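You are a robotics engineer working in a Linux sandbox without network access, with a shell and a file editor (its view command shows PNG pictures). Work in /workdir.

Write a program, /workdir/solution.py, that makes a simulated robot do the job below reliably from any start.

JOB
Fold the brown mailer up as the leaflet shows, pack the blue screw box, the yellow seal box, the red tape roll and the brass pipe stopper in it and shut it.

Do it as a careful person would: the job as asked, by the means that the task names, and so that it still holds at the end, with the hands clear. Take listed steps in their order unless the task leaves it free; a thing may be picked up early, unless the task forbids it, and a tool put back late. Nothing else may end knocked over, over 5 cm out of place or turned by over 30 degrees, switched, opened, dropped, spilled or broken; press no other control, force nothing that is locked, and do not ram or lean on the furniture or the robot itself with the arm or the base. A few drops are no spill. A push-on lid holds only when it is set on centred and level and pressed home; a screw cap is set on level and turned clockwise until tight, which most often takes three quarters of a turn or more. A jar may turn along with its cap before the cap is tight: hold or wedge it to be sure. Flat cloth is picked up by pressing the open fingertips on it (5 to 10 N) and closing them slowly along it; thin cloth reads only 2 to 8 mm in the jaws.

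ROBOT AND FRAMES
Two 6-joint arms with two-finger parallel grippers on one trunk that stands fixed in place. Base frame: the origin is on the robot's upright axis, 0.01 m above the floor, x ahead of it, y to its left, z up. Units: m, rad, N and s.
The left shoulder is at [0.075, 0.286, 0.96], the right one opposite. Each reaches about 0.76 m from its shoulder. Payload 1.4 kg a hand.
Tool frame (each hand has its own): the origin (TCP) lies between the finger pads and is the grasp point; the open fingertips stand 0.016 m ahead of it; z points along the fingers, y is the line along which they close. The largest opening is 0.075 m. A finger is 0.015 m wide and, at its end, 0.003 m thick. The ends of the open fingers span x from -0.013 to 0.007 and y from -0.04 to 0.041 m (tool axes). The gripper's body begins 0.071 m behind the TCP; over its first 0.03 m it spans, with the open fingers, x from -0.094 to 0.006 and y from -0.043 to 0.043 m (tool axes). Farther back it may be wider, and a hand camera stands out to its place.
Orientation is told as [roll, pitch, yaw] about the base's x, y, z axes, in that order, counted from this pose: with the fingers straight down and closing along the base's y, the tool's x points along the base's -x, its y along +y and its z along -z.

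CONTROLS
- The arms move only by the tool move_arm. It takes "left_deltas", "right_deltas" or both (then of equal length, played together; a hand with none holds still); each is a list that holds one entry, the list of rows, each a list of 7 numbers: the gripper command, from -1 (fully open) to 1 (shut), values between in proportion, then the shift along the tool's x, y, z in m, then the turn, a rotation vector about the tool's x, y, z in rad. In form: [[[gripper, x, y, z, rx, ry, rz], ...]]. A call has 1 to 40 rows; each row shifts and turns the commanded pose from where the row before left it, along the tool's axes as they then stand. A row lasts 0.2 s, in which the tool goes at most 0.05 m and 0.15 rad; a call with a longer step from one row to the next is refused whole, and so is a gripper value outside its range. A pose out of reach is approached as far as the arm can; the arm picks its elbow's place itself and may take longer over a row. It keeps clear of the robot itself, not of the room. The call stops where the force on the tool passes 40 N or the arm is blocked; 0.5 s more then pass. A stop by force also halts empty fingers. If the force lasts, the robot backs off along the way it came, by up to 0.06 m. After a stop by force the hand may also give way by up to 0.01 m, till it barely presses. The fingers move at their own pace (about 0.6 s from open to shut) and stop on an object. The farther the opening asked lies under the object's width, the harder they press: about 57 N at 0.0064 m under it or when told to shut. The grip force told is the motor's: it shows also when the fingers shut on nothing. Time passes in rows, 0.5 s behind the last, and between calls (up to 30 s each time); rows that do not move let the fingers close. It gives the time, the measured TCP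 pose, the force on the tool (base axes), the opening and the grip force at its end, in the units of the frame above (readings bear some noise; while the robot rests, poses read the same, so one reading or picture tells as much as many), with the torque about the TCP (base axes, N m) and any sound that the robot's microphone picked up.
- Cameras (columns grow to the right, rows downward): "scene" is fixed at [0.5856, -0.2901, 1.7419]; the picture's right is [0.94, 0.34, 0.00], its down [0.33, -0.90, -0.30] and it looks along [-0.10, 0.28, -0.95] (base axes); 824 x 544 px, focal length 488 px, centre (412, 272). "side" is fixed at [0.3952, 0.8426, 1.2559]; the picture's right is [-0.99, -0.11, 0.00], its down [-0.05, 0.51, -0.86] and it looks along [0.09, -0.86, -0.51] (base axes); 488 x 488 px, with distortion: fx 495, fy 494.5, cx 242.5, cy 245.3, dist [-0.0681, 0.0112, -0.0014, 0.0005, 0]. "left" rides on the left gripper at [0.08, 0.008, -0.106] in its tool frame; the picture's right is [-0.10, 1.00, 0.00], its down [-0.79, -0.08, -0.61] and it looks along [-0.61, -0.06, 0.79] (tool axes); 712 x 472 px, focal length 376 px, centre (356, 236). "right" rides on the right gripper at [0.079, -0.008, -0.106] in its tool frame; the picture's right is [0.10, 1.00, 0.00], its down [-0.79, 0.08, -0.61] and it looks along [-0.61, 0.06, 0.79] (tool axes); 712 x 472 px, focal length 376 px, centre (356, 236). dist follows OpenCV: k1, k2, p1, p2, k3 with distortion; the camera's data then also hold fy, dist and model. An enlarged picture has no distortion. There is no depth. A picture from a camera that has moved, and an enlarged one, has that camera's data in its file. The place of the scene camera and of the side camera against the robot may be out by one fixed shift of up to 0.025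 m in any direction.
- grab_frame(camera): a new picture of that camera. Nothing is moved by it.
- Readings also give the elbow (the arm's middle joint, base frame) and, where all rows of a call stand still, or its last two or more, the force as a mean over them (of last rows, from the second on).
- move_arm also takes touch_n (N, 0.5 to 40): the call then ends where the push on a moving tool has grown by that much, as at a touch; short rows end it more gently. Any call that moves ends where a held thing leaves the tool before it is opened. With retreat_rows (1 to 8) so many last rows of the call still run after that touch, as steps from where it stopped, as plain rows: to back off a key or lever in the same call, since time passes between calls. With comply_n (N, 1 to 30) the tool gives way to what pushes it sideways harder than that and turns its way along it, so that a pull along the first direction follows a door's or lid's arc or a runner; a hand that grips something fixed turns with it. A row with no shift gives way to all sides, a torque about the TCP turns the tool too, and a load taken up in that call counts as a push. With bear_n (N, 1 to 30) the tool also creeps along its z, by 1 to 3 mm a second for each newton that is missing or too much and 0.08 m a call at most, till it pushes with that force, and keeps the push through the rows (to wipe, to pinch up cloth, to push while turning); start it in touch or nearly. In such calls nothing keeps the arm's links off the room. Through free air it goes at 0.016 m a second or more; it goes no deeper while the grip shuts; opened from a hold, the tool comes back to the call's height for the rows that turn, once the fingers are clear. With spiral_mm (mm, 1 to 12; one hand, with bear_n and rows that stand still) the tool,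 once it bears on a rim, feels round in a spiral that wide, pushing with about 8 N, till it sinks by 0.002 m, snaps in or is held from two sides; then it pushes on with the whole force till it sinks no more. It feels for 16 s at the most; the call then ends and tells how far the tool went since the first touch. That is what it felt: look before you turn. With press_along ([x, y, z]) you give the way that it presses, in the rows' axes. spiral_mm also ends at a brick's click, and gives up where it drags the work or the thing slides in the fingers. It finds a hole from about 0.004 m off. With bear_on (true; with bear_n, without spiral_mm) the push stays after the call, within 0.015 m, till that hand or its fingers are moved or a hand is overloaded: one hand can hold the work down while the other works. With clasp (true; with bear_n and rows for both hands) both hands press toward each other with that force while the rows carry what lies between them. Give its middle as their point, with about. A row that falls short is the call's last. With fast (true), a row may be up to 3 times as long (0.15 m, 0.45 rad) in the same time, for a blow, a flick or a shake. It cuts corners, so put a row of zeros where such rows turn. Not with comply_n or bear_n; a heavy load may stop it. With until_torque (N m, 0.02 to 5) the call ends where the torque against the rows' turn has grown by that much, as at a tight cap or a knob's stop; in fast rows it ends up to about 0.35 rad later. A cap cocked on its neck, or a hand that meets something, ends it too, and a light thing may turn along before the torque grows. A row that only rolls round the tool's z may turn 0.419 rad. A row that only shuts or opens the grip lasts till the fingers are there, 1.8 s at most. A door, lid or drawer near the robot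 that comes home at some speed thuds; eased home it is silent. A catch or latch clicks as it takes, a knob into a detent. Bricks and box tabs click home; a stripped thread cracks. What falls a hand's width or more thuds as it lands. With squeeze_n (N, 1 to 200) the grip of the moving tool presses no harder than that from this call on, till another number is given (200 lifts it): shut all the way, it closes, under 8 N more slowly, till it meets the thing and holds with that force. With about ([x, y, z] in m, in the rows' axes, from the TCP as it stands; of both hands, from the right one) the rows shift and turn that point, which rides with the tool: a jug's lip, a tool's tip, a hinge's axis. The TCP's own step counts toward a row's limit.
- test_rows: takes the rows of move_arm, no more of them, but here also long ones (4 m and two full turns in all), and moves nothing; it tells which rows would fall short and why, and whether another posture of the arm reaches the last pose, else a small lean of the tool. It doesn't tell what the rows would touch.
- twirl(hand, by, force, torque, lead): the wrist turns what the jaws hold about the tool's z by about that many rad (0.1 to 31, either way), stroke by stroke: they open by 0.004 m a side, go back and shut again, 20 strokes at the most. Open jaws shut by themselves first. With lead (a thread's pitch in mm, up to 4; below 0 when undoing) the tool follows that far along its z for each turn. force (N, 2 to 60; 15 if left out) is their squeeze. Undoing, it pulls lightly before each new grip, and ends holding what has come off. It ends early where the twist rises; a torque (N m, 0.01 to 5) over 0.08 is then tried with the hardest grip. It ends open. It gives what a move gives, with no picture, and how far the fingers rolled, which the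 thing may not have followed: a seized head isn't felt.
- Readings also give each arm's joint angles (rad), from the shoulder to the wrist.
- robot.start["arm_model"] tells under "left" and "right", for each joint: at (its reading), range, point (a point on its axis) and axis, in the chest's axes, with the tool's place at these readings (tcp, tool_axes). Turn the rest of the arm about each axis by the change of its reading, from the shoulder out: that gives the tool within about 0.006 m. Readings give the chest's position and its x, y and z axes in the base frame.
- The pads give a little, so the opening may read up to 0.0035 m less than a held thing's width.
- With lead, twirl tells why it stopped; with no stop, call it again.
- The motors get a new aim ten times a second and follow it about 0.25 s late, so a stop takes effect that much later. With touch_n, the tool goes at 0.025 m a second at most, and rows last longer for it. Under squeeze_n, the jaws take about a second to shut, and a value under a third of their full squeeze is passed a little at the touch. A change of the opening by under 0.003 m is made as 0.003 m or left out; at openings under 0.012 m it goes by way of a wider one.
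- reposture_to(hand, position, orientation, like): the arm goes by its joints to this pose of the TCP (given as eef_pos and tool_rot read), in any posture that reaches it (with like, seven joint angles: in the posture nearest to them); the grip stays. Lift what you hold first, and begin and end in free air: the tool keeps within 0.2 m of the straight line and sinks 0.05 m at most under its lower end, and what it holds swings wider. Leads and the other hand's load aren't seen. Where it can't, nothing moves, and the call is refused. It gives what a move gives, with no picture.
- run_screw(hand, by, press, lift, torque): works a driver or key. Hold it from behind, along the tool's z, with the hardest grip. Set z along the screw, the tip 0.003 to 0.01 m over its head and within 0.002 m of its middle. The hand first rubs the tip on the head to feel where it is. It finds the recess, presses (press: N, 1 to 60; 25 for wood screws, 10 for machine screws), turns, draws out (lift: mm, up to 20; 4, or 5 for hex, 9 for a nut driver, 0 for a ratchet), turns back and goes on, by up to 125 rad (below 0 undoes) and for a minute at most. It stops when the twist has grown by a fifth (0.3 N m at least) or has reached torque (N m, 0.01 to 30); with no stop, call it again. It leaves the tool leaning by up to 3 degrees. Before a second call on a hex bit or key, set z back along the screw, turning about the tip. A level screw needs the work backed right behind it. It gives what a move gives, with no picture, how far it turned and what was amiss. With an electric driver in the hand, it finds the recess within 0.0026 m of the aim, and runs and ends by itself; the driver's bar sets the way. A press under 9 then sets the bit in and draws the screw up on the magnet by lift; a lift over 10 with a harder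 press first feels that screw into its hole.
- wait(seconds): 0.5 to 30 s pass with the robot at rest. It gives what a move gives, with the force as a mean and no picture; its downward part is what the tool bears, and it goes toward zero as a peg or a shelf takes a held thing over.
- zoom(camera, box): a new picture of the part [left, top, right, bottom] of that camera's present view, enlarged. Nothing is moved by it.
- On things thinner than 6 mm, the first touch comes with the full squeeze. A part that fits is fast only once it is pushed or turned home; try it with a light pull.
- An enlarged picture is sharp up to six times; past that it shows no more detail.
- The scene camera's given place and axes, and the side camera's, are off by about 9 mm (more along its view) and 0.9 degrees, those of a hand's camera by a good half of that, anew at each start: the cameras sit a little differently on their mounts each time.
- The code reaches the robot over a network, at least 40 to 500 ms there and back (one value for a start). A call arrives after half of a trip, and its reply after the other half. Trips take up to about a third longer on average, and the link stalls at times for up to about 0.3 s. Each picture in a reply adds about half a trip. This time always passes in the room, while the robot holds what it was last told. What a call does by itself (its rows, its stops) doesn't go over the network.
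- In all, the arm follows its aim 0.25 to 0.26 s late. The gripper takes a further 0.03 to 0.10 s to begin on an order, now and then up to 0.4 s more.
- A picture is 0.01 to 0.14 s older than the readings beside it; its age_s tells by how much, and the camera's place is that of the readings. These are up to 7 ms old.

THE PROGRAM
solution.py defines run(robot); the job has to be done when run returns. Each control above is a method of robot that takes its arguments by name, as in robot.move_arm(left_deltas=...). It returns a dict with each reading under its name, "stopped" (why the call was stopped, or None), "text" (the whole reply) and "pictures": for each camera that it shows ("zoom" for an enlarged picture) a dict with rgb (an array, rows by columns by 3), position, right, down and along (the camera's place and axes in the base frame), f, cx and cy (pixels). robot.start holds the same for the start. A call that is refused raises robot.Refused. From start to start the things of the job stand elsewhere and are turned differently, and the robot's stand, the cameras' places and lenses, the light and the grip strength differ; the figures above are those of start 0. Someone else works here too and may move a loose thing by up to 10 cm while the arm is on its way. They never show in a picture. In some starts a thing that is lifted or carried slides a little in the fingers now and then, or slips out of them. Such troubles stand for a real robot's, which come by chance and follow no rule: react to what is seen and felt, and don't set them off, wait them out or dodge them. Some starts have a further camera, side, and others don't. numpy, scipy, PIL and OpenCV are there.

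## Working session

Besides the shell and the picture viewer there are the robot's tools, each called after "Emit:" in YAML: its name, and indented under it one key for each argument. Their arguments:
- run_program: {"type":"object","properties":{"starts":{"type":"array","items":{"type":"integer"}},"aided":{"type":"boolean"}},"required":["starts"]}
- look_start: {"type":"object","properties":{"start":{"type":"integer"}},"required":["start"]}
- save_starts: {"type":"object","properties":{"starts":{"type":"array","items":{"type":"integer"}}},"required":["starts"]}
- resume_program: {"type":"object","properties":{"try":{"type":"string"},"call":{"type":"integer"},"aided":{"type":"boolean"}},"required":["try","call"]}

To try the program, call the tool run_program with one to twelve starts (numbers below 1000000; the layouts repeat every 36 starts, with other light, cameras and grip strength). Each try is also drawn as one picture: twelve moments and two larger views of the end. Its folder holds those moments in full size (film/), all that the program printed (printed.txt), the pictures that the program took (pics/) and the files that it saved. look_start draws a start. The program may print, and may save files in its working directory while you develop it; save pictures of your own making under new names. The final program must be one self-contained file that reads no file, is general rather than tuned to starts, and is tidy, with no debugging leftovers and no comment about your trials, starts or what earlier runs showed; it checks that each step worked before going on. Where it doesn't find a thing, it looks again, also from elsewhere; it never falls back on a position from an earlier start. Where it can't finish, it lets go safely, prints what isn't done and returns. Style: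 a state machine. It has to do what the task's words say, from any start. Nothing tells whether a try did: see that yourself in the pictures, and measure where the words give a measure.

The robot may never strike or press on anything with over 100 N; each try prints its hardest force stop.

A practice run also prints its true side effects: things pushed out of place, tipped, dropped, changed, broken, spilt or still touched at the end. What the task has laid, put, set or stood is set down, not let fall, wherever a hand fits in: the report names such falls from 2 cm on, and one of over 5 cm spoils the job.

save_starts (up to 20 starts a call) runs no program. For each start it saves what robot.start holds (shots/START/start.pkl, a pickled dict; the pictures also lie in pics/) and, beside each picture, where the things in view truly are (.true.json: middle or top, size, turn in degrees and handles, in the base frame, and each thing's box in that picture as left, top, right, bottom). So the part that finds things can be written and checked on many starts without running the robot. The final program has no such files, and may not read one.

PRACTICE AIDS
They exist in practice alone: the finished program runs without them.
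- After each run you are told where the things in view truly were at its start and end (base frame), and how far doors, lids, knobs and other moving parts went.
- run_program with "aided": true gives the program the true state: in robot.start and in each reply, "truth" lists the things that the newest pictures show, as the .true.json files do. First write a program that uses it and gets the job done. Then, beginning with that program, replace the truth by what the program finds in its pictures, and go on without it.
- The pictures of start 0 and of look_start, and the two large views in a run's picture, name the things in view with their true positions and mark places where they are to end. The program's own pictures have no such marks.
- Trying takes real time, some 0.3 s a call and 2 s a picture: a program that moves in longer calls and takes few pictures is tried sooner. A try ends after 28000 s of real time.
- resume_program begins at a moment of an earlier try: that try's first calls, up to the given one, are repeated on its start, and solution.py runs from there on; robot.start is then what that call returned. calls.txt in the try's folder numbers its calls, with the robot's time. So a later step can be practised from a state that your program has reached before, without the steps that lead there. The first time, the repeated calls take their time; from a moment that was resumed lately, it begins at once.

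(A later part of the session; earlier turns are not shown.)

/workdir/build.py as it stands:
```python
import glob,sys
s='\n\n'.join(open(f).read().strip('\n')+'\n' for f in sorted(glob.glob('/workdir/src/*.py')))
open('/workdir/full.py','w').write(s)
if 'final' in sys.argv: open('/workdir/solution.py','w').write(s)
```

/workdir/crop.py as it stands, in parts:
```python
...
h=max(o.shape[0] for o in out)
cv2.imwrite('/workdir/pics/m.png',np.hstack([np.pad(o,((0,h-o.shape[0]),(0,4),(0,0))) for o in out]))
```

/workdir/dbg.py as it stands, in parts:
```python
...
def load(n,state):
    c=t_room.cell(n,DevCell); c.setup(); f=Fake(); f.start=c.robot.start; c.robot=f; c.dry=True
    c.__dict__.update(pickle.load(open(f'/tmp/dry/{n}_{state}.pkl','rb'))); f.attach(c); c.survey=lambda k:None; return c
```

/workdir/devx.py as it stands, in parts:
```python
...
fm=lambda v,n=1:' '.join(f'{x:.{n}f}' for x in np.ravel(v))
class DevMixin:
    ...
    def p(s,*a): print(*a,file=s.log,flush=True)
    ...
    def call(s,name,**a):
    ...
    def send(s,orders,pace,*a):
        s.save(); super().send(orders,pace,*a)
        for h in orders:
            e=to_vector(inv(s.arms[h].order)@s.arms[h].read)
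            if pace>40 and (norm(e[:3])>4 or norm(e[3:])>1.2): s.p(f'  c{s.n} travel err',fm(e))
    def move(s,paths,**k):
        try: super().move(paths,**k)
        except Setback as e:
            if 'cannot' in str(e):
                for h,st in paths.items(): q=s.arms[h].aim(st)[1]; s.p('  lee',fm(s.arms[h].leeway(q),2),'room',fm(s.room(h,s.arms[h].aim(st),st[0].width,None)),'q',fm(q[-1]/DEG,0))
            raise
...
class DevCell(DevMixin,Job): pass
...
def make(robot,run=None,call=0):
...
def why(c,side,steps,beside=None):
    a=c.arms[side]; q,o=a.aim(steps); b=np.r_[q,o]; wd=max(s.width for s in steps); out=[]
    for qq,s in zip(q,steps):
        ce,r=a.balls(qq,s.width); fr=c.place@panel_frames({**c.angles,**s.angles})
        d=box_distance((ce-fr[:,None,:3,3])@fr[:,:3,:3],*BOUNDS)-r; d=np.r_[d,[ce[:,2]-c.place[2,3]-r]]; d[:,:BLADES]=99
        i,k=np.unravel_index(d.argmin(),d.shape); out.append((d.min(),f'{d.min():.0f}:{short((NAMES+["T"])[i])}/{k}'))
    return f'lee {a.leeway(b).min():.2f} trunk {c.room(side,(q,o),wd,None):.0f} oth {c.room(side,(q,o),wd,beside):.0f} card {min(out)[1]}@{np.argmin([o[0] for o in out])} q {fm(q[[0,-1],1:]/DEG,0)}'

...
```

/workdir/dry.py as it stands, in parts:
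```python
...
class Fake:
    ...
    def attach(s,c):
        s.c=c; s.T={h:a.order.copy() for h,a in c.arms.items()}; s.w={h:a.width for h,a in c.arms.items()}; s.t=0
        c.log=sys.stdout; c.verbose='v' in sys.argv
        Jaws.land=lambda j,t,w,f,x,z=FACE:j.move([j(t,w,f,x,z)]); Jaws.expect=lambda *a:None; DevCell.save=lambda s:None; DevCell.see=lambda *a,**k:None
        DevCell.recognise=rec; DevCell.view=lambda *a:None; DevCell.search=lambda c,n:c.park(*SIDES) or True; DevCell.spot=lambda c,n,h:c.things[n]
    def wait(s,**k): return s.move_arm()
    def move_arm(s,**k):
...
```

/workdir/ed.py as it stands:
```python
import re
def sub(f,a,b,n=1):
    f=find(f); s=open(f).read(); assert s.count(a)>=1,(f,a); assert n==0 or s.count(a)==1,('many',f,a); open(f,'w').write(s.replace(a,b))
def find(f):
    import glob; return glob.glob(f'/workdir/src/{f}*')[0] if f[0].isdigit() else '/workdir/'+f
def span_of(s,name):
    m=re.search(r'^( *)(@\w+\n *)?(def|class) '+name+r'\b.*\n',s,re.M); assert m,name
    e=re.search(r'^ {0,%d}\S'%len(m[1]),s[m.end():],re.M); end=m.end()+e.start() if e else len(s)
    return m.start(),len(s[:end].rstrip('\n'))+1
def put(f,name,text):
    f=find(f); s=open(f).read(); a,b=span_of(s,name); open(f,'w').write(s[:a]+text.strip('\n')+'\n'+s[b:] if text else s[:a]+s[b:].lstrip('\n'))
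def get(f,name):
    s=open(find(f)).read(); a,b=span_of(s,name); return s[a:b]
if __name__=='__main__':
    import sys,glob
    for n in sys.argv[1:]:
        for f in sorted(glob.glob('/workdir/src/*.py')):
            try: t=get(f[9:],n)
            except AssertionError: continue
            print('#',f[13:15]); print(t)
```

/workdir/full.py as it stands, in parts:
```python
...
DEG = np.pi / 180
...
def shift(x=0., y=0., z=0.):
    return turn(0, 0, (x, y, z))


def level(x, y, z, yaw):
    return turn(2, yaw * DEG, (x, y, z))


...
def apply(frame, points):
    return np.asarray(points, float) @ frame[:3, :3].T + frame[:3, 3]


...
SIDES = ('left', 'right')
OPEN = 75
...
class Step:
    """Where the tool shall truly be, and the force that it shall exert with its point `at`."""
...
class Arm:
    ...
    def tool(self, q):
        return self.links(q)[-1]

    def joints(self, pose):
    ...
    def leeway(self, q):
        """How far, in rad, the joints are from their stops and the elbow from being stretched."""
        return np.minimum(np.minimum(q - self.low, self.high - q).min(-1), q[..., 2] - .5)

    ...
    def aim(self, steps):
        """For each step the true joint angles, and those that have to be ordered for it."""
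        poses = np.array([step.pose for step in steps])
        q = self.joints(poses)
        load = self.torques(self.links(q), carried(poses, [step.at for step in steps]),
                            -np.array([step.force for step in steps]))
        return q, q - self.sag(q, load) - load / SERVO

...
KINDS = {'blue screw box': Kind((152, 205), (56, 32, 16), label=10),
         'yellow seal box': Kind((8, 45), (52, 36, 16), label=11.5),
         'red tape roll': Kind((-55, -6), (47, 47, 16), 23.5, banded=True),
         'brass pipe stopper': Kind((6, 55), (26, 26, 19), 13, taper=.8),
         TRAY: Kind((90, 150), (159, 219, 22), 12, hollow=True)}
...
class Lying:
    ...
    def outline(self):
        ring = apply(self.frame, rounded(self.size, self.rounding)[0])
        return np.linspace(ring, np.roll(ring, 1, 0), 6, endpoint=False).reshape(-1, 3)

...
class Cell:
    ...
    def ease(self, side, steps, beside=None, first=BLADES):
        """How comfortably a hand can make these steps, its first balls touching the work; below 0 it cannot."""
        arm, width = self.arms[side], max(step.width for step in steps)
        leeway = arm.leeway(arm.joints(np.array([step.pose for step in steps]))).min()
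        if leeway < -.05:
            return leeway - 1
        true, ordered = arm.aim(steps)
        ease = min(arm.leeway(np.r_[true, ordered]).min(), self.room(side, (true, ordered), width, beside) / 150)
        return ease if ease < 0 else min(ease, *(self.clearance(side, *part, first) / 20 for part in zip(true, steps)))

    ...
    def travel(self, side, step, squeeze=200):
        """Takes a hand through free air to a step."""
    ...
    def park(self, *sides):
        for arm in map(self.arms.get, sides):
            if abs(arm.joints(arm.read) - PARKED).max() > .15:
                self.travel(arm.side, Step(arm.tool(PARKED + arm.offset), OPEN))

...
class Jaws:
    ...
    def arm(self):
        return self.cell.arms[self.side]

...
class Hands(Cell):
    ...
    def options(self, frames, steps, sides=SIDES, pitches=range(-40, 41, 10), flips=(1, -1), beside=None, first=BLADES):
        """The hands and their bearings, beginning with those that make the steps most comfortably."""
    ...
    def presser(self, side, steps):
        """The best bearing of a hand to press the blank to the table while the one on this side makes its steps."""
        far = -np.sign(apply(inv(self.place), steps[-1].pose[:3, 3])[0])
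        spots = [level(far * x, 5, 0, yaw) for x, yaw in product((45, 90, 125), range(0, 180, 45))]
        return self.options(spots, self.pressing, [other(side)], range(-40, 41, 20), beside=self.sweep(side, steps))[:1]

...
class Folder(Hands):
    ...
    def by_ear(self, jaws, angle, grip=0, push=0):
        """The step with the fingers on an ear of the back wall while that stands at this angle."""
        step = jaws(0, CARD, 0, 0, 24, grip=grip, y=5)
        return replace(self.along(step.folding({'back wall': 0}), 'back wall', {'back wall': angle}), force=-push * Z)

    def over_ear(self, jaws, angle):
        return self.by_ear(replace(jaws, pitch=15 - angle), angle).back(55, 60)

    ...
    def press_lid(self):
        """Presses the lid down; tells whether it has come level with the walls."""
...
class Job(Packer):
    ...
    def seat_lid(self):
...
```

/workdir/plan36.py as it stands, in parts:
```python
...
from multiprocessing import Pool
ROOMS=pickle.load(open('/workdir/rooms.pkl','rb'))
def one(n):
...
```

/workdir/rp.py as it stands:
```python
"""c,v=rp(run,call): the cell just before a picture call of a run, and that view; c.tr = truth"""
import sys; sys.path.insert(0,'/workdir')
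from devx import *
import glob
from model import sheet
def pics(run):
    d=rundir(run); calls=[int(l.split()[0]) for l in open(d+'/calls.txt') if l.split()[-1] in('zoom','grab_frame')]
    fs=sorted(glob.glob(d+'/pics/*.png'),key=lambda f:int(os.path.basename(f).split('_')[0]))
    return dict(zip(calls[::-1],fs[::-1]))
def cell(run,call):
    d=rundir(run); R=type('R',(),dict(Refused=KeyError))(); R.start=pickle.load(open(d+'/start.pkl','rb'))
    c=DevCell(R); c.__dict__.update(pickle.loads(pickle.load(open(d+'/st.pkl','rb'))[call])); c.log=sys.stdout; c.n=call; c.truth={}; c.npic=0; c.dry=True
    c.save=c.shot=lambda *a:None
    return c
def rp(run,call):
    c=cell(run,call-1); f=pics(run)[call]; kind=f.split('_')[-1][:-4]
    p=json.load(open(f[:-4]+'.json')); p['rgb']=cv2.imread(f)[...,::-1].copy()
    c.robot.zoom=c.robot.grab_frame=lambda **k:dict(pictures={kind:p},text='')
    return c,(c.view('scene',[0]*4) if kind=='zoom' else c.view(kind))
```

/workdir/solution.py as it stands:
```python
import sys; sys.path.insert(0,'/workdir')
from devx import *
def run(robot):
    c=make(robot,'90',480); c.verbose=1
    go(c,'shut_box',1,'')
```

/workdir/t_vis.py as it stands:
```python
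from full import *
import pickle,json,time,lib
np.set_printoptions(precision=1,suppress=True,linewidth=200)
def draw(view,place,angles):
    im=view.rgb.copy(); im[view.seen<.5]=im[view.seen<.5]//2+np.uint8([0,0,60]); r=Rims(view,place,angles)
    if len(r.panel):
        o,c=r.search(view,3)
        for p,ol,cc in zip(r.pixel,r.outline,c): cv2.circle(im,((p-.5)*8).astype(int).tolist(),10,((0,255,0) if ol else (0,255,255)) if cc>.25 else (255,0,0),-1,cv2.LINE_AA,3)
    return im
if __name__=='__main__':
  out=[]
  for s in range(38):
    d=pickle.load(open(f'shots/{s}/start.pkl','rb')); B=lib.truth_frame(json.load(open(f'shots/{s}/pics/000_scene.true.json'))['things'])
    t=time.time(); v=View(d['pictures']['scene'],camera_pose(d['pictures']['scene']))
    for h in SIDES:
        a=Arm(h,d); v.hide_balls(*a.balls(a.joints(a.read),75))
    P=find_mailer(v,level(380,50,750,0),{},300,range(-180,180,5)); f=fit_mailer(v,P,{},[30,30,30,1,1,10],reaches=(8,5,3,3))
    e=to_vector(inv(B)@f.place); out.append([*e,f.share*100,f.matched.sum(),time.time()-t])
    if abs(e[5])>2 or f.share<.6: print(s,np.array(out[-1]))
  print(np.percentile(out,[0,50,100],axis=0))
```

```bash
cd /workdir && python3 - <<'E'
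import re
s=open('dry.py').read()
s=s.replace("DevCell.spot=lambda c,n,h:c.things[n]","full.find_thing=lambda v,k,f:next(t for n,t in c.things.items() if KINDS[n] is k); DevCell.seat_lid=lambda c:c.press_lid() and None; DevCell.seat_lid.__name__='seat_lid'")
open('dry.py','w').write(s)
E
python3 build.py; (OMP_NUM_THREADS=1 python3 plan36.py "range(36)" > /tmp/p36.txt 2>&1 &) ; sleep 400; cat /tmp/p36.txt
```

```text
0: FAIL bring_tray/['fetch_tray']: there is no place for the tray within reach 46s cb:385,90,-50 cbw:365,70,-44 tfe:425,100,-84 llw:425,100,-78 bt:False,0.06 bt:False,0.06 bt:False,0.06 bt:False,0.06
1: FAIL crease_back_wall/['crease_back', 'raise_back', 'choose', 'choose', 'within_reach']: the hands do not reach the work 67s cb:285,70,-44 le:285,50,-74 le:285,70,-56 sfw:325,70,-8 cbw:False,0.02 cbw:False,0.02
2: FAIL lock_right_wall/['lock_wall', 'release', 'withdraw', 'move', 'move']: the right arm cannot make this move 30s cb:385,110,-50 cbw:405,110,-44 tfe:425,100,-84
3: FAIL lock_right_wall/['lock_wall', 'release', 'withdraw', 'move', 'move']: the right arm cannot make this move 94s cb:365,90,-50 le:345,110,-50 sfw:385,70,-62 cbw:365,30,-56 tfe:425,100,-84
4: FAIL lock_left_wall/['lock_wall', 'release', 'withdraw', 'move', 'move']: the left arm cannot make this move 64s cb:325,150,-44 le:345,190,-50 sfw:325,150,-8 cbw:365,230,-56 tfe:425,120,-84
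5: FAIL crease_back_wall/['crease_back', 'raise_back', 'choose', 'choose', 'within_reach']: the hands do not reach the work 66s cb:305,50,-56 le:285,50,-68 le:285,70,-38 sfw:345,70,-8 cbw:False,0.02 cbw:False,0.02
6: FAIL lock_left_wall/['lock_wall', 'roll', '_told', 'move', 'move', 'move']: the left arm cannot make this move 33s cb:325,150,-50 le:345,170,-56 sfw:385,150,-32 tfe:385,200,-84 tfe:405,100,-84
7: FAIL lock_left_wall/['lock_wall', 'roll', '_told', 'move', 'move', 'move']: the left arm cannot make this move 38s cb:345,110,-50 sfw:365,110,-32 tfe:405,120,-90
8: FAIL lock_right_wall/['lock_wall', 'release', 'withdraw', 'move', 'move']: the right arm cannot make this move 109s cb:365,110,-50 sfw:405,90,-14 cbw:365,110,-26 tfe:405,100,-84 lrw:425,120,-84
9: FAIL crease_back_wall/['crease_back', 'raise_back', 'choose', 'choose', 'within_reach']: the hands do not reach the work 121s cb:345,110,-50 sfw:365,110,-14 cbw:False,0.02 cbw:False,0.02
10: FAIL crease_back_wall/['crease_back', 'raise_back', 'choose', 'choose', 'within_reach']: the hands do not reach the work 82s cb:345,70,-56 sfw:385,130,-74 cbw:False,0.02 cbw:False,0.02
11: FAIL bring_tray/['fetch_tray']: there is no place for the tray within reach 17s cb:365,110,-50 tfe:425,100,-84 bt:False,0.06 bt:False,0.06 bt:False,0.06 bt:False,0.06 bt:False,0.06 bt:False,0.06
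12: FAIL lock_right_wall/['lock_wall', 'release', 'withdraw', 'move', 'move']: the right arm cannot make this move 11s cb:365,110,-50 tfe:425,100,-84
```

```bash
cd /workdir && cat src/20_arm.py; cat dbg.py maps.py m2.py
```

```text
# ---------------------------------------------------------------- arms

SIDES = ('left', 'right')
OPEN = 75
TIP = np.array([0, 0, 17.2])
PALM = np.array([7, 0, -66.])
SERVO = np.array([250, 300, 200, 12.8, 12.8, 10.2])         # N m / rad
FLEX = np.array([.04, .04, .04, .35, .45, .4]) * DEG        # behind the motors, per N m
PLAY = np.array([.1, .1, .15, .2, .2, .2]) * DEG
MASSES = [(1, 1.47, (0, 0, 130)), (2, .98, (120, 0, 55)), (3, .47, (60, 0, 50)),
          (4, .4, (35, 0, 0)), (5, .75, (5, 0, 75))]
TRUNK = [((-200, -432, 790), (166, 432, 882)), ((-140, -40, 0), (5, 40, 2000))]
FINGER = np.array([(1, 1, 12, 3), (3, 3, -4, 4), (-17, 3, -4, 4), (0, 6, -22, 6), (-33, 6, -22, 6),
                   (-2, 8, -40, 8), (-25, 8, -40, 8), (-49, 8, -40, 8), (-5, 11, -58, 11),
                   (-45, 11, -58, 11), (-85, 11, -62, 11), (-3, 13, -76, 12), (-45, 13, -76, 12),
                   (-87, 13, -76, 12)], float)
ENDS, BLADES = 3, 17      # so many of an arm's balls, the first ones, cover its load and fingertips, and its blades
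CAMERA = 53             # the number of the ball that covers its camera


@dataclass
class Step:
    """Where the tool shall truly be, and the force that it shall exert with its point `at`."""
    pose: np.ndarray
    width: float
    force: np.ndarray = field(default_factory=lambda: np.zeros(3))
    at: np.ndarray = field(default_factory=lambda: TIP)
    angles: dict = field(default_factory=dict)      # the folds that have changed by this step
    place: np.ndarray = None                        # where the mailer has been drawn to by then

    def moved(self, by):
        return replace(self, pose=by @ self.pose)

    def back(self, distance, width):
        return replace(self, pose=self.pose @ shift(z=-distance), width=width, force=np.zeros(3))

    def folding(self, angles):
        return replace(self, angles=angles)


def rod(a, b, radius, count):
    return np.c_[np.linspace(a, b, count), np.full(count, radius)]


def carried(frames, point):
    return (frames[..., :3, :3] @ np.asarray(point, float)[..., None])[..., 0] + frames[..., :3, 3]


class Arm:
    """Kinematics, give and calibration of one arm; all of it works on stacks of poses too."""

    def __init__(self, side, start):
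        self.side = side
        self.sign = 1 if side == 'left' else -1
        self.shoulder = np.array([60, 300 * self.sign, 960.])
        self.low, self.high = np.delete(start['arm_model'][side]['range'], 2, 0).T
        self.offset, self.flex, self.tip = np.zeros(6), FLEX, TIP
        self.note(start)
        self.mount = inv(self.read) @ camera_pose(start['pictures'][side])
        self.drawn_mount = self.mount.copy()
        self.order, self.opening, self.squeeze = self.read, self.width, 200
        self.load = 0       # radius of the thing that the hand carries

    def note(self, reply):
        def reading(name):
            return np.array(reply[f'{self.side}_{name}'])
        self.read = shift(*reading('eef_pos') * 1000)
        self.read[:3, :3] = Rotation.from_euler('xyz', reading('tool_rot')).as_matrix() * [-1, 1, -1]
        self.force, self.torque = reading('ft_force'), reading('wrist_torque')
        self.width = float(reading('width')) * 1000

    def links(self, q):
        s, q = self.sign, np.moveaxis(q, -1, 0)
        out = [turn(2, -s * q[0], self.shoulder)]
        for step in (turn(1, q[1], (20, 0, 0)), turn(1, q[2] - np.pi / 2, (0, 0, 264)),
                     turn(1, q[3], (245, 0, 60)), turn(2, s * (q[4] - np.pi / 2), (74, 0, 0)),
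                     turn(1, np.pi / 2) @ turn(2, -s * q[5]), shift(44, 0, 166.3)):
            out.append(out[-1] @ step)
        return out

    def tool(self, q):
        return self.links(q)[-1]

    def joints(self, pose):
        s, x, z = self.sign, pose[..., :3, 0], pose[..., :3, 2]
        wrist = pose[..., :3, 3] - 44 * x - 166.3 * z - self.shoulder
        outward = unit(wrist * [1, 1, 0])
        across = cross(Z, outward)
        lean = np.clip(dot(z, across), -1, 1)
        link = unit(z - lean[..., None] * across)
        under = cross(across, link)
        far, high = dot(wrist - 74 * link, outward) - 20, (wrist - 74 * link)[..., 2]
        upper, fore = 264, np.hypot(245, 60)
        bend = np.arccos(np.clip((far ** 2 + high ** 2 - upper ** 2 - fore ** 2) / (2 * upper * fore), -1, 1))
        second = np.arctan2(far, high) - np.arctan2(fore * np.sin(bend), upper + fore * np.cos(bend))
        third = bend + np.arctan2(60, 245)
        return np.stack([-s * np.arctan2(outward[..., 1], outward[..., 0]), second, third,
                         np.arctan2(-link[..., 2], dot(link, outward)) - second - third + np.pi / 2,
                         np.pi / 2 + s * np.arcsin(lean),
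                         -s * np.arctan2(dot(cross(under, x), z), dot(under, x))], -1)

    def leeway(self, q):
        """How far, in rad, the joints are from their stops and the elbow from being stretched."""
        return np.minimum(np.minimum(q - self.low, self.high - q).min(-1), q[..., 2] - .5)

    def torques(self, links, point, force, torque=(0, 0, 0)):
        s = self.sign
        lines = [(2, -s), (1, 1), (1, 1), (1, 1), (2, s), (2, -s)]
        return np.stack([k * dot(link[..., :3, i], cross(point - link[..., :3, 3], force) / 1000 + torque)
                         for link, (i, k) in zip(links, lines)], -1)

    def sag(self, q, load=0.):
        """What the joints truly stand at beyond their readings."""
        links = self.links(q)
        for k, mass, centre in MASSES:
            load = load + self.torques(links, carried(links[k], centre), -9.81 * mass * Z) * (np.arange(6) <= k)
        return self.offset + self.flex * load + PLAY * np.tanh(load / .2)

    def pose(self, loaded=True):
        """The tool's true pose by the last readings."""
        q = self.joints(self.read)
        load = self.torques(self.links(q), self.read[:3, 3], self.force, self.torque)
        return self.tool(q + self.sag(q, load * loaded))

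    def aim(self, steps):
        """For each step the true joint angles, and those that have to be ordered for it."""
        poses = np.array([step.pose for step in steps])
        q = self.joints(poses)
        load = self.torques(self.links(q), carried(poses, [step.at for step in steps]),
                            -np.array([step.force for step in steps]))
        return q, q - self.sag(q, load) - load / SERVO

    def balls(self, q, width):
        """Centres and radii of balls that cover the arm, from the fingertips up."""
        half = np.r_[FINGER + [0, width / 2, 0, 0],
                     [(x, y, -76, 12) for x in (-3, -30, -60, -87) for y in (10, 32)]]
        hand = np.r_[[(0, 0, 6, self.load)], np.stack([half, half * [1, -1, 1, 1]], 1).reshape(-1, 4),
                     rod((-44, 0, -105), (-44, 0, -170), 30, 4), rod((0, 0, -125), (60, 0, -125), 8, 4),
                     [(89, 0, -118, 24)]]
        parts = [(6, hand), (3, rod((74, 0, 45), (74, 0, 85), 32, 3)), (3, rod((0, 0, 0), (40, 0, 50), 38, 3)),
                 (2, rod((10, 0, 60), (215, 0, 60), 35, 7)), (1, rod((0, 0, 90), (0, 0, 264), 42, 5))]
        links = self.links(q)
        return (np.concatenate([carried(links[k][..., None, :, :], part[:, :3]) for k, part in parts], -2),
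                np.concatenate([part[:, 3] for _, part in parts]))
import sys; sys.path.insert(0,'/workdir')
from dry import *
import t_room,io
def load(n,state):
    c=t_room.cell(n,DevCell); c.setup(); f=Fake(); f.start=c.robot.start; c.robot=f; c.dry=True
    c.__dict__.update(pickle.load(open(f'/tmp/dry/{n}_{state}.pkl','rb'))); f.attach(c); c.survey=lambda k:None; return c
"""ease of each op of some states over a grid of places: maps.py first last 'xs' 'ys' 'yaws' [seeds]"""
import sys; sys.path.insert(0,'/workdir')
from dry import *
import t_room,io,inspect
from multiprocessing import Pool
first,last=sys.argv[1:3]; xs,ys,yaws=[list(eval(a)) for a in sys.argv[3:6]]
def one(seed):
    c=t_room.cell(33,DevCell); c.setup(); f=Fake(); f.start=c.robot.start; c.robot=f; c.dry=True
    c.__dict__.update(pickle.load(open(f'/tmp/dry/33_{first}.pkl','rb'))); c.things={}; c.leaflet=None
    r=np.random.default_rng(seed)
    for a in c.arms.values(): a.offset=r.normal(0,1.8,6).clip(-4,4)*DEG*(seed>0)
    f.attach(c); c.log=io.StringIO(); out=[]
    def wr(plan):
        fr=[x for x in inspect.stack() if x.function not in('wr','choose','choose_pair')][0]; L=fr.frame.f_locals
        m=np.zeros((len(xs),len(ys),len(yaws)))
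        for i in np.ndindex(m.shape):
            c.place=level(xs[i[0]],ys[i[1]],c.height,yaws[i[2]]); m[i]=plan().ease
        i=np.unravel_index(m.argmax(),m.shape); c.place=level(xs[i[0]],ys[i[1]],c.height,yaws[i[2]])
        out.append((fr.function+' '+str(L.get('name',L.get('side'))),m)); return plan()
    c.within_reach=wr; c.bring=lambda *a:True; state=getattr(c,first)
    try:
        while state and state.__name__!=last: state=state()
    except Setback as e: print(seed,state.__name__,e)
    return out
if __name__=='__main__':
    with Pool(2) as p: R=p.map(one,range(int(sys.argv[6]) if len(sys.argv)>6 else 2))
    pickle.dump(R,open('/tmp/dry/maps.pkl','wb'))
    print('rows x',xs,'| groups yaw',yaws,'| cols y',ys)
    for k,(n,_) in enumerate(R[0]):
        m=np.min([r[k][1] for r in R if len(r)>k],0); print(n)
        for i in range(len(xs)): print('  ',' '.join(''.join('.' if v<0 else str(min(9,int(v/.03))) for v in m[i,:,j]) for j in range(len(yaws))))
from rp import *
c=cell(86,441); c.leaflet=None; c.things={}
for top in (70,85,98):
  def steps(j):
    return [j.on_flap(*p).folding({'tuck':p[0]}) for p in [(0,85,0,50),(0,32,0,44),*((a,32,2,0) for a in np.linspace(0,top,5)),(top/2,32,0,40),(top/2,85,0,44)]]
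  for x,y,yaw in ((400,0,-90),(430,0,-90),(400,60,-90),(400,100,-85),(400,0,-75),(400,60,-75),(400,60,-105),(440,60,-100)):
    c.place=level(x,y,c.height,yaw)
    o=c.options([crease('tuck',c.angles,a) for a in (-45,0,45)],steps,pitches=range(-100,101,20))
    print(top,x,y,yaw,*[f'{j.side[0]}{j.flip:+d} {j.pitch} x{j.local[0,3]:.0f} {j.ease:.2f} |' for j in o[:2]],why(c,o[0].side,steps(o[0]))[:50])
```

```bash
cd /workdir && sleep 240; tail -n +14 /tmp/p36.txt | sed -E "s/\[.*\]//" | cut -c1-220
```

```text
13: FAIL lock_left_wall/: the left arm cannot make this move 79s cb:345,130,-50 sfw:385,170,-62 cbw:365,150,-50 tfe:405,100,-84
14: FAIL lock_right_wall/: the right arm cannot make this move 34s cb:385,110,-50 cbw:405,90,-44 tfe:425,100,-84
15: FAIL lock_right_wall/: the right arm cannot make this move 107s cb:345,90,-56 sfw:385,50,-20 cbw:365,70,-32 tfe:405,100,-84
16: FAIL lock_right_wall/: the right arm cannot make this move 12s cb:365,90,-50 tfe:425,100,-84
17: ok 37s cb:365,110,-50 tfe:425,100,-84 T564,-136,ri pg:385,100,-90 T724,-176,ri frw:400,0,-90 sb:350,0,-100
18: FAIL lock_right_wall/: the right arm cannot make this move 67s cb:345,130,-56 sfw:385,170,-62 cbw:385,170,-38 tfe:385,120,-90
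19: FAIL bring_tray/: there is no place for the tray within reach 75s cb:345,110,-56 sfw:385,130,-68 cbw:365,110,-62 cbw:False,0.07 tfe:425,100,-84 bt:False,0.06 bt:False,0.06 bt:False,0.06 bt:False,0.06 bt:False,0.06
20: FAIL bring_tray/: there is no place for the tray within reach 16s cb:365,90,-50 tfe:425,100,-84 bt:False,0.06 bt:False,0.06 bt:False,0.06 bt:False,0.06 bt:False,0.06
21: FAIL bring_tray/: there is no place for the tray within reach 14s cb:365,90,-50 tfe:425,100,-84 bt:False,0.06 bt:False,0.06 bt:False,0.06
```

```bash
cd /workdir && pkill -f plan36; python3 -c "
import pickle,numpy as np
s=pickle.load(open('shots/0/start.pkl','rb')); print(np.degrees(s['arm_model']['left']['range']).round(0).tolist())"; cat src/30_mailer.py | sed -n 60,141p
```

```text
[[-148.0, 173.0], [-88.0, 118.0], [0.0, 0.0], [2.0, 175.0], [-88.0, 88.0], [2.0, 178.0], [-118.0, 118.0]]
PLAN = draw_plan()


def panel_at(points):
    column, row = np.moveaxis(np.clip(np.round(points[..., :2] * 2 + 600), 0, 1199).astype(int), -1, 0)
    return PLAN[row, column]


def sample_edges():
    """Points along the rims of all panels: panel number, place, outward direction, cut or crease."""
    rows = []
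    for number, outline in [*enumerate(panel.outline for panel in PANELS.values()), *product([0], SLOTS)]:
        corners = np.c_[outline, np.zeros(len(outline))]
        for a, b in zip(corners, np.roll(corners, -1, 0)):
            along = unit(b - a)
            if norm(b - a) > 8:
                rows += [(number, *a + along * s, *cross(along, Z)) for s in np.arange(2, norm(b - a) - 1.5, 3)]
    rows = np.array(rows)
    rows = rows[(abs(rows[:, 1]) < 226) | (abs(abs(rows[:, 2]) - 29.5) > 13)]       # leave the tabs out
    return rows[:, 0].astype(int), rows[:, 1:4], rows[:, 4:], panel_at(rows[:, 1:4] + rows[:, 4:]) < 0


EDGE_PANEL, EDGE_POINT, EDGE_OUT, EDGE_CUT = sample_edges()


def panel_frames(angles):
    """What takes each panel from its place in the flat blank to where these fold angles put it."""
    frames = {'': np.eye(4)}
    for name, panel in PANELS.items():
        x, y = panel.outward
        fold = turn(abs(x), (y - x) * angles.get(name, 0) * DEG, (*panel.pivot, 0))
        frames[name] = frames[panel.parent] @ fold @ shift(-panel.pivot[0], -panel.pivot[1])
    return np.array([frames[name] for name in NAMES])


def first_hit(frames, eye, points):
    """Where the rays from the eye through the points first meet card: 1 is at the point."""
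    nearest = np.full(len(points), np.inf)
    for number, back in enumerate(inv(frames)):
        start, way = apply(back, eye), (points - eye) @ back[:3, :3].T
        part = -start[2] / np.where(abs(way[:, 2]) < 1e-9, 1e-9, way[:, 2])
        hit = (part > 0) & (panel_at(start + part[:, None] * way) == number)
        nearest = np.minimum(nearest, np.where(hit, part, np.inf))
    return nearest


BOUNDS = np.array([[[[*pick(panel.outline, 0), k * CARD / 2]] for panel in PANELS.values()]
                   for pick, k in ((np.min, -1), (np.max, 1))])


def card_distance(frames, points):
    local = (points.reshape(-1, 3) - frames[:, None, :3, 3]) @ frames[:, :3, :3]
    return box_distance(local, *BOUNDS).min(0).reshape(points.shape[:-1])


def family(name):
    """The numbers of a panel and of all that hang on it."""
    return [NAMES.index(name), *(number for child in NAMES if PANELS[child].parent == name for number in family(child))]


def span(name):
    """How far a panel reaches from its crease."""
    panel = PANELS[name]
    return dot(np.subtract(panel.outline, panel.pivot), panel.outward).max()


def crease(name, angles=None, along=0):
    """The frame of a panel's crease: x outward in its parent's plane, y along it, z to the inside."""
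    panel = PANELS[name]
    parent = panel_frames(angles or {})[NAMES.index(panel.parent)]
    return parent @ axes((*panel.pivot, 0), (*panel.outward, 0), Z) @ shift(y=along)


def rest_after(angle):
    """The angle to which a crease springs back after it has been held at this one for a while."""
    return .6 * angle


def moment(name, angle, rest=0):
    """The N mm that it takes to bend a crease on from its rest to this angle."""
    length = np.ptp(dot(np.array(PANELS[name].outline), PANELS[name].outward[::-1]))
    return 2.8 * length * (angle - max(rest, rest_after(angle - 15))) * DEG
```

```bash
cd /workdir && cat rp.py | head -30; python3 - <<'E'
from rp import *
c=cell(86,441)
for a in c.arms.values(): print(a.offset/DEG)
E
cat > solution.py <<'F'
import sys; sys.path.insert(0,'/workdir')
from devx import *
def run(robot):
    c=make(robot,'86',441); c.park(*SIDES)
    for side,a in c.arms.items():
        base=np.array([-10,-30,80,0,90,0])*DEG
        c.travel(side,Step(a.tool(base+a.offset),OPEN))
        for j in (3,4,5):
            for lim in (a.low[j]+.004,a.high[j]-.004):
                q=base.copy(); q[j]=lim
                q0=a.joints(a.order); 
                if j==4: q[j]=np.clip(lim,.05,np.pi-.05)
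                path=np.linspace(base,q,20)
                try:
                    c.send({side:[(p,OPEN) for p in a.tool(path)]},48,8.4,200)
                    r=c.call('wait',seconds=1)
                    c.p(side,j,fm(q[j]/DEG),'read',fm(np.delete(r[side+'_joint angles'],2)[j]/DEG),'offset',fm(a.offset[j]/DEG),'M',fm(a.torque,2))
                    c.send({side:[(p,OPEN) for p in a.tool(path[::-1])]},48,8.4,200)
                except Setback as e: c.p(side,j,e)
        c.park(side)
F
```

```text
"""c,v=rp(run,call): the cell just before a picture call of a run, and that view; c.tr = truth"""
import sys; sys.path.insert(0,'/workdir')
from devx import *
import glob
from model import sheet
def pics(run):
    d=rundir(run); calls=[int(l.split()[0]) for l in open(d+'/calls.txt') if l.split()[-1] in('zoom','grab_frame')]
    fs=sorted(glob.glob(d+'/pics/*.png'),key=lambda f:int(os.path.basename(f).split('_')[0]))
    return dict(zip(calls[::-1],fs[::-1]))
def cell(run,call):
    d=rundir(run); R=type('R',(),dict(Refused=KeyError))(); R.start=pickle.load(open(d+'/start.pkl','rb'))
    c=DevCell(R); c.__dict__.update(pickle.loads(pickle.load(open(d+'/st.pkl','rb'))[call])); c.log=sys.stdout; c.n=call; c.truth={}; c.npic=0; c.dry=True
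    c.save=c.shot=lambda *a:None
    return c
def rp(run,call):
    c=cell(run,call-1); f=pics(run)[call]; kind=f.split('_')[-1][:-4]
    p=json.load(open(f[:-4]+'.json')); p['rgb']=cv2.imread(f)[...,::-1].copy()
    c.robot.zoom=c.robot.grab_frame=lambda **k:dict(pictures={kind:p},text='')
    return c,(c.view('scene',[0]*4) if kind=='zoom' else c.view(kind))
[ 2.8 -1.1  0.6 -1.7  2.9  2.3]
[-1.1  0.4  0.   3.   2.4  2. ]
```

Emit:
resume_program:
  try: "086_start20"
  call: 441
  aided: true

```text
start 20: the program ran to its end; ended at 1502 s after 40 calls; force stops 0; side effects: none; picture: runs/092_start20/film.png
truly, at the start (base frame, m): brown mailer middle [0.323, 0.13, 0.76], turned -52.0 degrees; blue screw box middle [0.643, -0.18, 0.771], turned -55.0 degrees; brown mailer inside top [0.327, 0.133, 0.762], turned -52.0 degrees; yellow seal box middle [0.66, -0.098, 0.771], turned -55.0 degrees; red tape roll middle [0.554, -0.158, 0.771], turned -59.0 degrees; brass pipe stopper middle [0.585, -0.226, 0.773], turned -59.0 degrees; brown mailer front wall middle [0.254, 0.075, 0.76], turned to 0.0 degrees (shut 90.0, open 0.0); brown mailer right front ear middle [0.326, -0.014, 0.76], turned to -0.0 degrees (shut 90.0, open 0.0); brown mailer left front ear middle [0.183, 0.166, 0.76], turned to -0.0 degrees (shut 90.0, open 0.0); brown mailer right outer wall middle [0.401, 0.031, 0.76], turned to -0.0 degrees (shut 90.0, open 0.0); brown mailer right wall top middle [0.424, 0.003, 0.76], turned to 0.0 degrees (shut 90.0, open 0.0); brown mailer left outer wall middle [0.245, 0.229, 0.76], turned to -0.0 degrees (shut 90.0, open 0.0); brown mailer back wall middle [0.393, 0.185, 0.76], turned to -0.0 degrees (shut 90.0, open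 0.0); brown mailer right inner wall middle [0.445, -0.025, 0.76], turned to 0.0 degrees (shut 90.0, open 0.0); brown mailer right back ear middle [0.463, 0.094, 0.76], turned to 0.0 degrees (shut 90.0, open 0.0); brown mailer left wall top middle [0.223, 0.257, 0.76], turned to 0.0 degrees (shut 90.0, open 0.0)
truly, at the end (base frame, m): brown mailer middle [0.4, 0.108, 0.76], turned -93.0 degrees; blue screw box middle [0.44, 0.146, 0.77], turned -92.0 degrees; brown mailer inside top [0.404, 0.108, 0.762], turned -93.0 degrees; yellow seal box middle [0.417, 0.056, 0.77], turned -4.0 degrees; red tape roll middle [0.39, 0.153, 0.77], turned -151.0 degrees; brass pipe stopper middle [0.376, 0.054, 0.772], turned -65.0 degrees; brown mailer left wall top middle [0.406, 0.198, 0.826], turned to 88.4 degrees (shut 90.0, open 0.0); brown mailer left outer wall middle [0.406, 0.201, 0.793], turned to 89.6 degrees (shut 90.0, open 0.0); brown mailer left lid wing middle [0.463, 0.21, 0.88], turned to 0.3 degrees (shut 90.0, open 0.0); brown mailer left inner wall middle [0.405, 0.194, 0.794], turned to 90.9 degrees (shut 90.0, open 0.0); brown mailer front wall middle [0.344, 0.111, 0.793], turned to 91.0 degrees (shut 90.0, open 0.0); brown mailer tuck flap middle [0.456, 0.105, 0.964], turned to 0.1 degrees (shut 90.0, open 0.0); brown mailer lid middle [0.456, 0.105, 0.88], turned to 0.5 degrees (shut 90.0, open 0.0)
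truly, parts that move: brown mailer front wall turns from 90 (shut) to 0 (open) degrees: 0 at the start, 0 to 91 on the way, 91 at the end; brown mailer right front ear turns from 90 (shut) to 0 (open) degrees: -0 at the start, -0 to -0 on the way, -0 at the end; brown mailer left front ear turns from 90 (shut) to 0 (open) degrees: -0 at the start, -0 to -0 on the way, -0 at the end; brown mailer right outer wall turns from 90 (shut) to 0 (open) degrees: -0 at the start, -0 to -0 on the way, -0 at the end; brown mailer right wall top turns from 90 (shut) to 0 (open) degrees: 0 at the start, 0 to 0 on the way, 0 at the end; brown mailer left outer wall turns from 90 (shut) to 0 (open) degrees: -0 at the start, -0 to 89.6 on the way, 89.6 at the end; brown mailer back wall turns from 90 (shut) to 0 (open) degrees: -0 at the start, -0 to -0 on the way, -0 at the end; brown mailer right inner wall turns from 90 (shut) to 0 (open) degrees: 0 at the start, 0 to 0 on the way, 0 at the end
```

```bash
cd /workdir && ./lg
```

```text
#### 092_start20
left 3 -87.8 read -87.8 offset -1.7 M -0.02 0.04 -0.07
left 3 87.8 read 87.0 offset -1.7 M -0.01 -0.02 0.00
left 4 2.9 read 3.5 offset 2.9 M -0.02 -0.01 -0.02
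left 4 177.1 read 176.8 offset 2.9 M 0.03 0.05 -0.02
left 5 -117.8 read -117.2 offset 2.3 M 0.01 -0.04 0.01
left 5 117.8 read 117.0 offset 2.3 M 0.01 -0.02 0.01
right 3 -87.8 read -87.4 offset 3.0 M 0.04 0.04 0.00
right 3 87.8 read 87.6 offset 3.0 M 0.02 0.00 -0.02
right 4 2.9 read 3.2 offset 2.4 M 0.02 -0.03 0.00
right 4 177.1 read 177.4 offset 2.4 M 0.00 0.00 0.01
right 5 -117.8 read -117.5 offset 2.0 M 0.02 -0.01 -0.01
right 5 117.8 read 117.4 offset 2.0 M 0.03 0.01 -0.01
```

```bash
cd /workdir && python3 - <<'E'
from ed import *
sub('60' if 0 else '50',"leeway = arm.leeway(arm.joints(np.array([step.pose for step in steps]))).min()","leeway = arm.leeway(arm.joints(np.array([step.pose for step in steps])) - arm.offset).min()")
sub('50',"ease = min(arm.leeway(np.r_[true, ordered]).min(),","ease = min(leeway, arm.leeway(ordered).min(),")
s=open('dry.py').read()
s=s.replace("    def wait(s,**k)","""        def mv(c,paths,**k):
            DevMixin.move(c,paths,**k)
            for h,p in paths.items(): c.arms[h].read=c.arms[h].tool(c.arms[h].aim([replace(p[-1],force=np.zeros(3))])[1][0])
        DevCell.move=mv
    def wait(s,**k)""")
open('dry.py','w').write(s)
s=open('devx.py').read()
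s=s.replace("b=np.r_[q,o]; wd","b=np.r_[q-a.offset,o]; wd").replace("return f'lee {a.leeway(b).min():.2f} trunk","L=np.c_[b-a.low,a.high-b,b[:,2]-.5]; i,k=np.unravel_index(L.argmin(),L.shape)\n    return f'lee {L.min():.2f}(J{k%6+1}{\"-+s\"[k//6]}@{i%len(steps)}{\"o\"*(i//len(steps))}) trunk")
open('devx.py','w').write(s)
E
python3 build.py; ls /tmp/dry/33_* | head -20; OMP_NUM_THREADS=1 python3 maps.py crease_back_wall turn_front_ears "range(285,466,30)" "range(10,231,30)" "range(-92,-7,12)" 4
```

```text
/tmp/dry/33_bring_tray.pkl
/tmp/dry/33_calibrate_arms.pkl
/tmp/dry/33_centre_blank.pkl
/tmp/dry/33_crease_back_wall.pkl
/tmp/dry/33_fold_right_wing.pkl
/tmp/dry/33_lift_edges.pkl
/tmp/dry/33_lift_inner_walls.pkl
/tmp/dry/33_lock_left_wall.pkl
/tmp/dry/33_lock_right_wall.pkl
/tmp/dry/33_pack_goods.pkl
/tmp/dry/33_return_tray.pkl
/tmp/dry/33_shut_box.pkl
/tmp/dry/33_stand_back_ears.pkl
/tmp/dry/33_stand_front_wall.pkl
/tmp/dry/33_turn_front_ears.pkl
rows x [285, 315, 345, 375, 405, 435, 465] | groups yaw [-92, -80, -68, -56, -44, -32, -20, -8] | cols y [10, 40, 70, 100, 130, 160, 190, 220]
raise_back None
   ........ ........ ........ ........ ........ ........ ........ ........
   ........ ........ ........ ........ ........ ........ ........ ........
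   ........ ........ ........ ........ ........ ........ ........ ........
   ........ ........ ........ ........ 22100... .2221111 .....11. ........
   ........ ........ ........ ........ 33333331 22211222 ....11.. ........
   ........ ........ ........ ........ 333320.. 2222220. ...1.... ........
   ........ ........ ........ ........ ........ 32222... ..1..... ........
```

```bash
cd /workdir && cat > m3.py <<'E'
from dbg import *
c=load(33,'crease_back_wall'); c.things={}; c.leaflet=None
for a in c.arms.values(): a.offset=np.zeros(6)
s=c; start=0; top=87
def after(jaws): return [s.by_ear(jaws, 66, 0, 3), s.by_ear(jaws, 45), *[s.by_ear(jaws, 45, 40)] * 2, s.over_ear(jaws, 45)]
def steps(jaws): return [s.over_ear(jaws, start), s.by_ear(jaws, start, 44), *[s.by_ear(jaws, start)] * 3,*(s.by_ear(jaws, angle, 0, 8) for angle in np.linspace(start, top, 8)), *after(jaws)]
for x,y,yaw in ((345,100,-50),(345,100,-30),(385,100,-50),(385,100,-65),(385,100,-84),(315,70,-50)):
    c.place=level(x,y,c.height,yaw)
    for side in SIDES:
      for ear in SIDES:
        j=c.options([shift(*PANELS[f'{ear} back ear'].pivot)],steps,[side],range(-51,-10,4))[0]
        print(x,y,yaw,side,ear,j.flip,j.pitch,f'{j.ease:.2f}',why(c,side,steps(j))[:60], f'pr {c.presser(side,steps(j))[0].ease:.2f}' if j.ease>-.1 else '')
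E
python3 m3.py
```

```text
345 100 -50 left left -1 -51 -0.01 lee -0.00(J4+@1o) trunk -2 oth -2 card -1:llw/21@14 q 9 125  pr 0.32
345 100 -50 left right 1 -27 -0.03 lee -0.03(J6-@1) trunk 75 oth 75 card -15:T/21@12 q 41 83 53 pr -0.38
345 100 -50 right left -1 -23 -1.26 lee -0.28(J4+@5o) trunk -6 oth -6 card -15:T/53@12 q 76 14 7 
345 100 -50 right right -1 -23 -1.26 lee -0.28(J4+@5o) trunk 28 oth 28 card -15:T/53@12 q 75 14 7 
345 100 -30 left left -1 -47 0.08 lee 0.08(J6+@12) trunk 15 oth 15 card 7:l/22@11 q 4 130 43 1 pr 0.28
345 100 -30 left right -1 -39 0.14 lee 0.14(J6+@12) trunk 66 oth 66 card 23:l/21@9 q 41 78 60 1 pr -0.14
345 100 -30 right left -1 -23 -1.26 lee -0.28(J4+@5o) trunk 6 oth 6 card -15:T/53@12 q 76 14 76  
345 100 -30 right right -1 -23 -1.26 lee -0.29(J4+@5o) trunk 35 oth 35 card -15:T/53@12 q 76 14 7 
385 100 -50 left left -1 -31 0.18 lee 0.26(J4+@1o) trunk 27 oth 27 card 8:T/53@12 q 17 115 39  pr 0.34
385 100 -50 left right 1 -23 -0.03 lee -0.03(J6-@1) trunk 62 oth 62 card -23:T/21@12 q 48 71 58 pr -0.36
385 100 -50 right left -1 -23 -1.26 lee -0.30(J4+@5o) trunk 31 oth 31 card -15:T/53@12 q 77 14 7 
385 100 -50 right right -1 -23 -1.26 lee -0.29(J4+@5o) trunk 28 oth 28 card -15:T/53@12 q 76 14 7 
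385 100 -65 left left -1 -27 -0.18 lee 0.06(J4+@1o) trunk 26 oth 26 card -4:T/53@12 q 22 109 38 
385 100 -65 left right 1 -11 -1.13 lee -0.13(J6-@1) trunk 58 oth 58 card -45:T/21@12 q 44 78 51 
385 100 -65 right left -1 -23 -1.26 lee -0.28(J4+@5o) trunk 35 oth 35 card -15:T/53@12 q 77 14 7 
385 100 -65 right right -1 -23 -1.26 lee -0.27(J4+@5o) trunk 35 oth 35 card -15:T/53@12 q 75 14 7 
385 100 -84 left left -1 -15 -0.02 lee -0.02(J4-@12) trunk -2 oth -2 card -37:T/53@12 q 28 99 3 pr 0.42
385 100 -84 left right -1 -27 -1.26 lee -0.27(J1s@1o) trunk 40 oth 40 card -4:T/53@12 q 51 60 57 
385 100 -84 right left -1 -27 -1.26 lee -0.29(J4+@5o) trunk 39 oth 39 card -4:T/53@12 q 77 14 78 
385 100 -84 right right -1 -23 -1.26 lee -0.27(J1s@1o) trunk 41 oth 41 card -15:T/53@12 q 57 49 6 
315 70 -50 left left -1 -31 -0.20 lee 0.15(J6+@12) trunk -30 oth -30 card 8:T/53@12 q 6 128 39 
315 70 -50 left right -1 -31 0.03 lee 0.03(J4+@1o) trunk 56 oth 56 card 8:T/53@12 q 42 77 58 1 pr -0.22
315 70 -50 right left -1 -23 -1.26 lee -0.27(J1s@0o) trunk -32 oth -32 card -15:T/53@12 q 75 14 
315 70 -50 right right -1 -23 -1.26 lee -0.27(J1s@1o) trunk 28 oth 28 card -15:T/53@12 q 53 57 5 
```

```bash
cd /workdir && cat > lay.py <<'E'
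"""plan view of all layouts"""
from dbg import *
ROOMS=pickle.load(open('/workdir/rooms.pkl','rb'))
ims=[]
for n in range(36):
    c=t_room.cell(n,DevCell); tray,leaf,pts=ROOMS[n]
    im=np.full((230,300,3),255,np.uint8); P=lambda p:np.c_[150-np.atleast_2d(p)[:,1]/4,245-np.atleast_2d(p)[:,0]/4].astype(np.int32)
    allp=np.r_[apply(c.place,EDGE_POINT),tray.outline(),pts]
    cv2.fillPoly(im,[cv2.convexHull(P(allp))],(230,230,230))
    for p in P(apply(c.place,EDGE_POINT)): cv2.circle(im,tuple(map(int,p)),0,(20,80,150),-1)
    cv2.polylines(im,[cv2.convexHull(P(tray.outline()))],True,(0,150,0),1); cv2.polylines(im,[cv2.convexHull(P(pts))],True,(200,0,0),2)
    cv2.rectangle(im,*map(lambda p:tuple(map(int,p)),P(np.array([[166,432],[0,-432]]))),(0,0,0),1)
    for p in P(np.array([[385,110],[425,100],[370,0]])): cv2.circle(im,tuple(map(int,p)),2,(0,0,255),-1)
    cv2.putText(im,str(n),(3,14),0,.5,(0,0,0)); cv2.rectangle(im,(0,0),(299,229),(128,128,128)); ims.append(im)
cv2.imwrite('/workdir/pics/m.png',np.vstack([np.hstack(ims[i:i+6]) for i in range(0,36,6)]))
E
python3 lay.py
```

```text
(no output)
```

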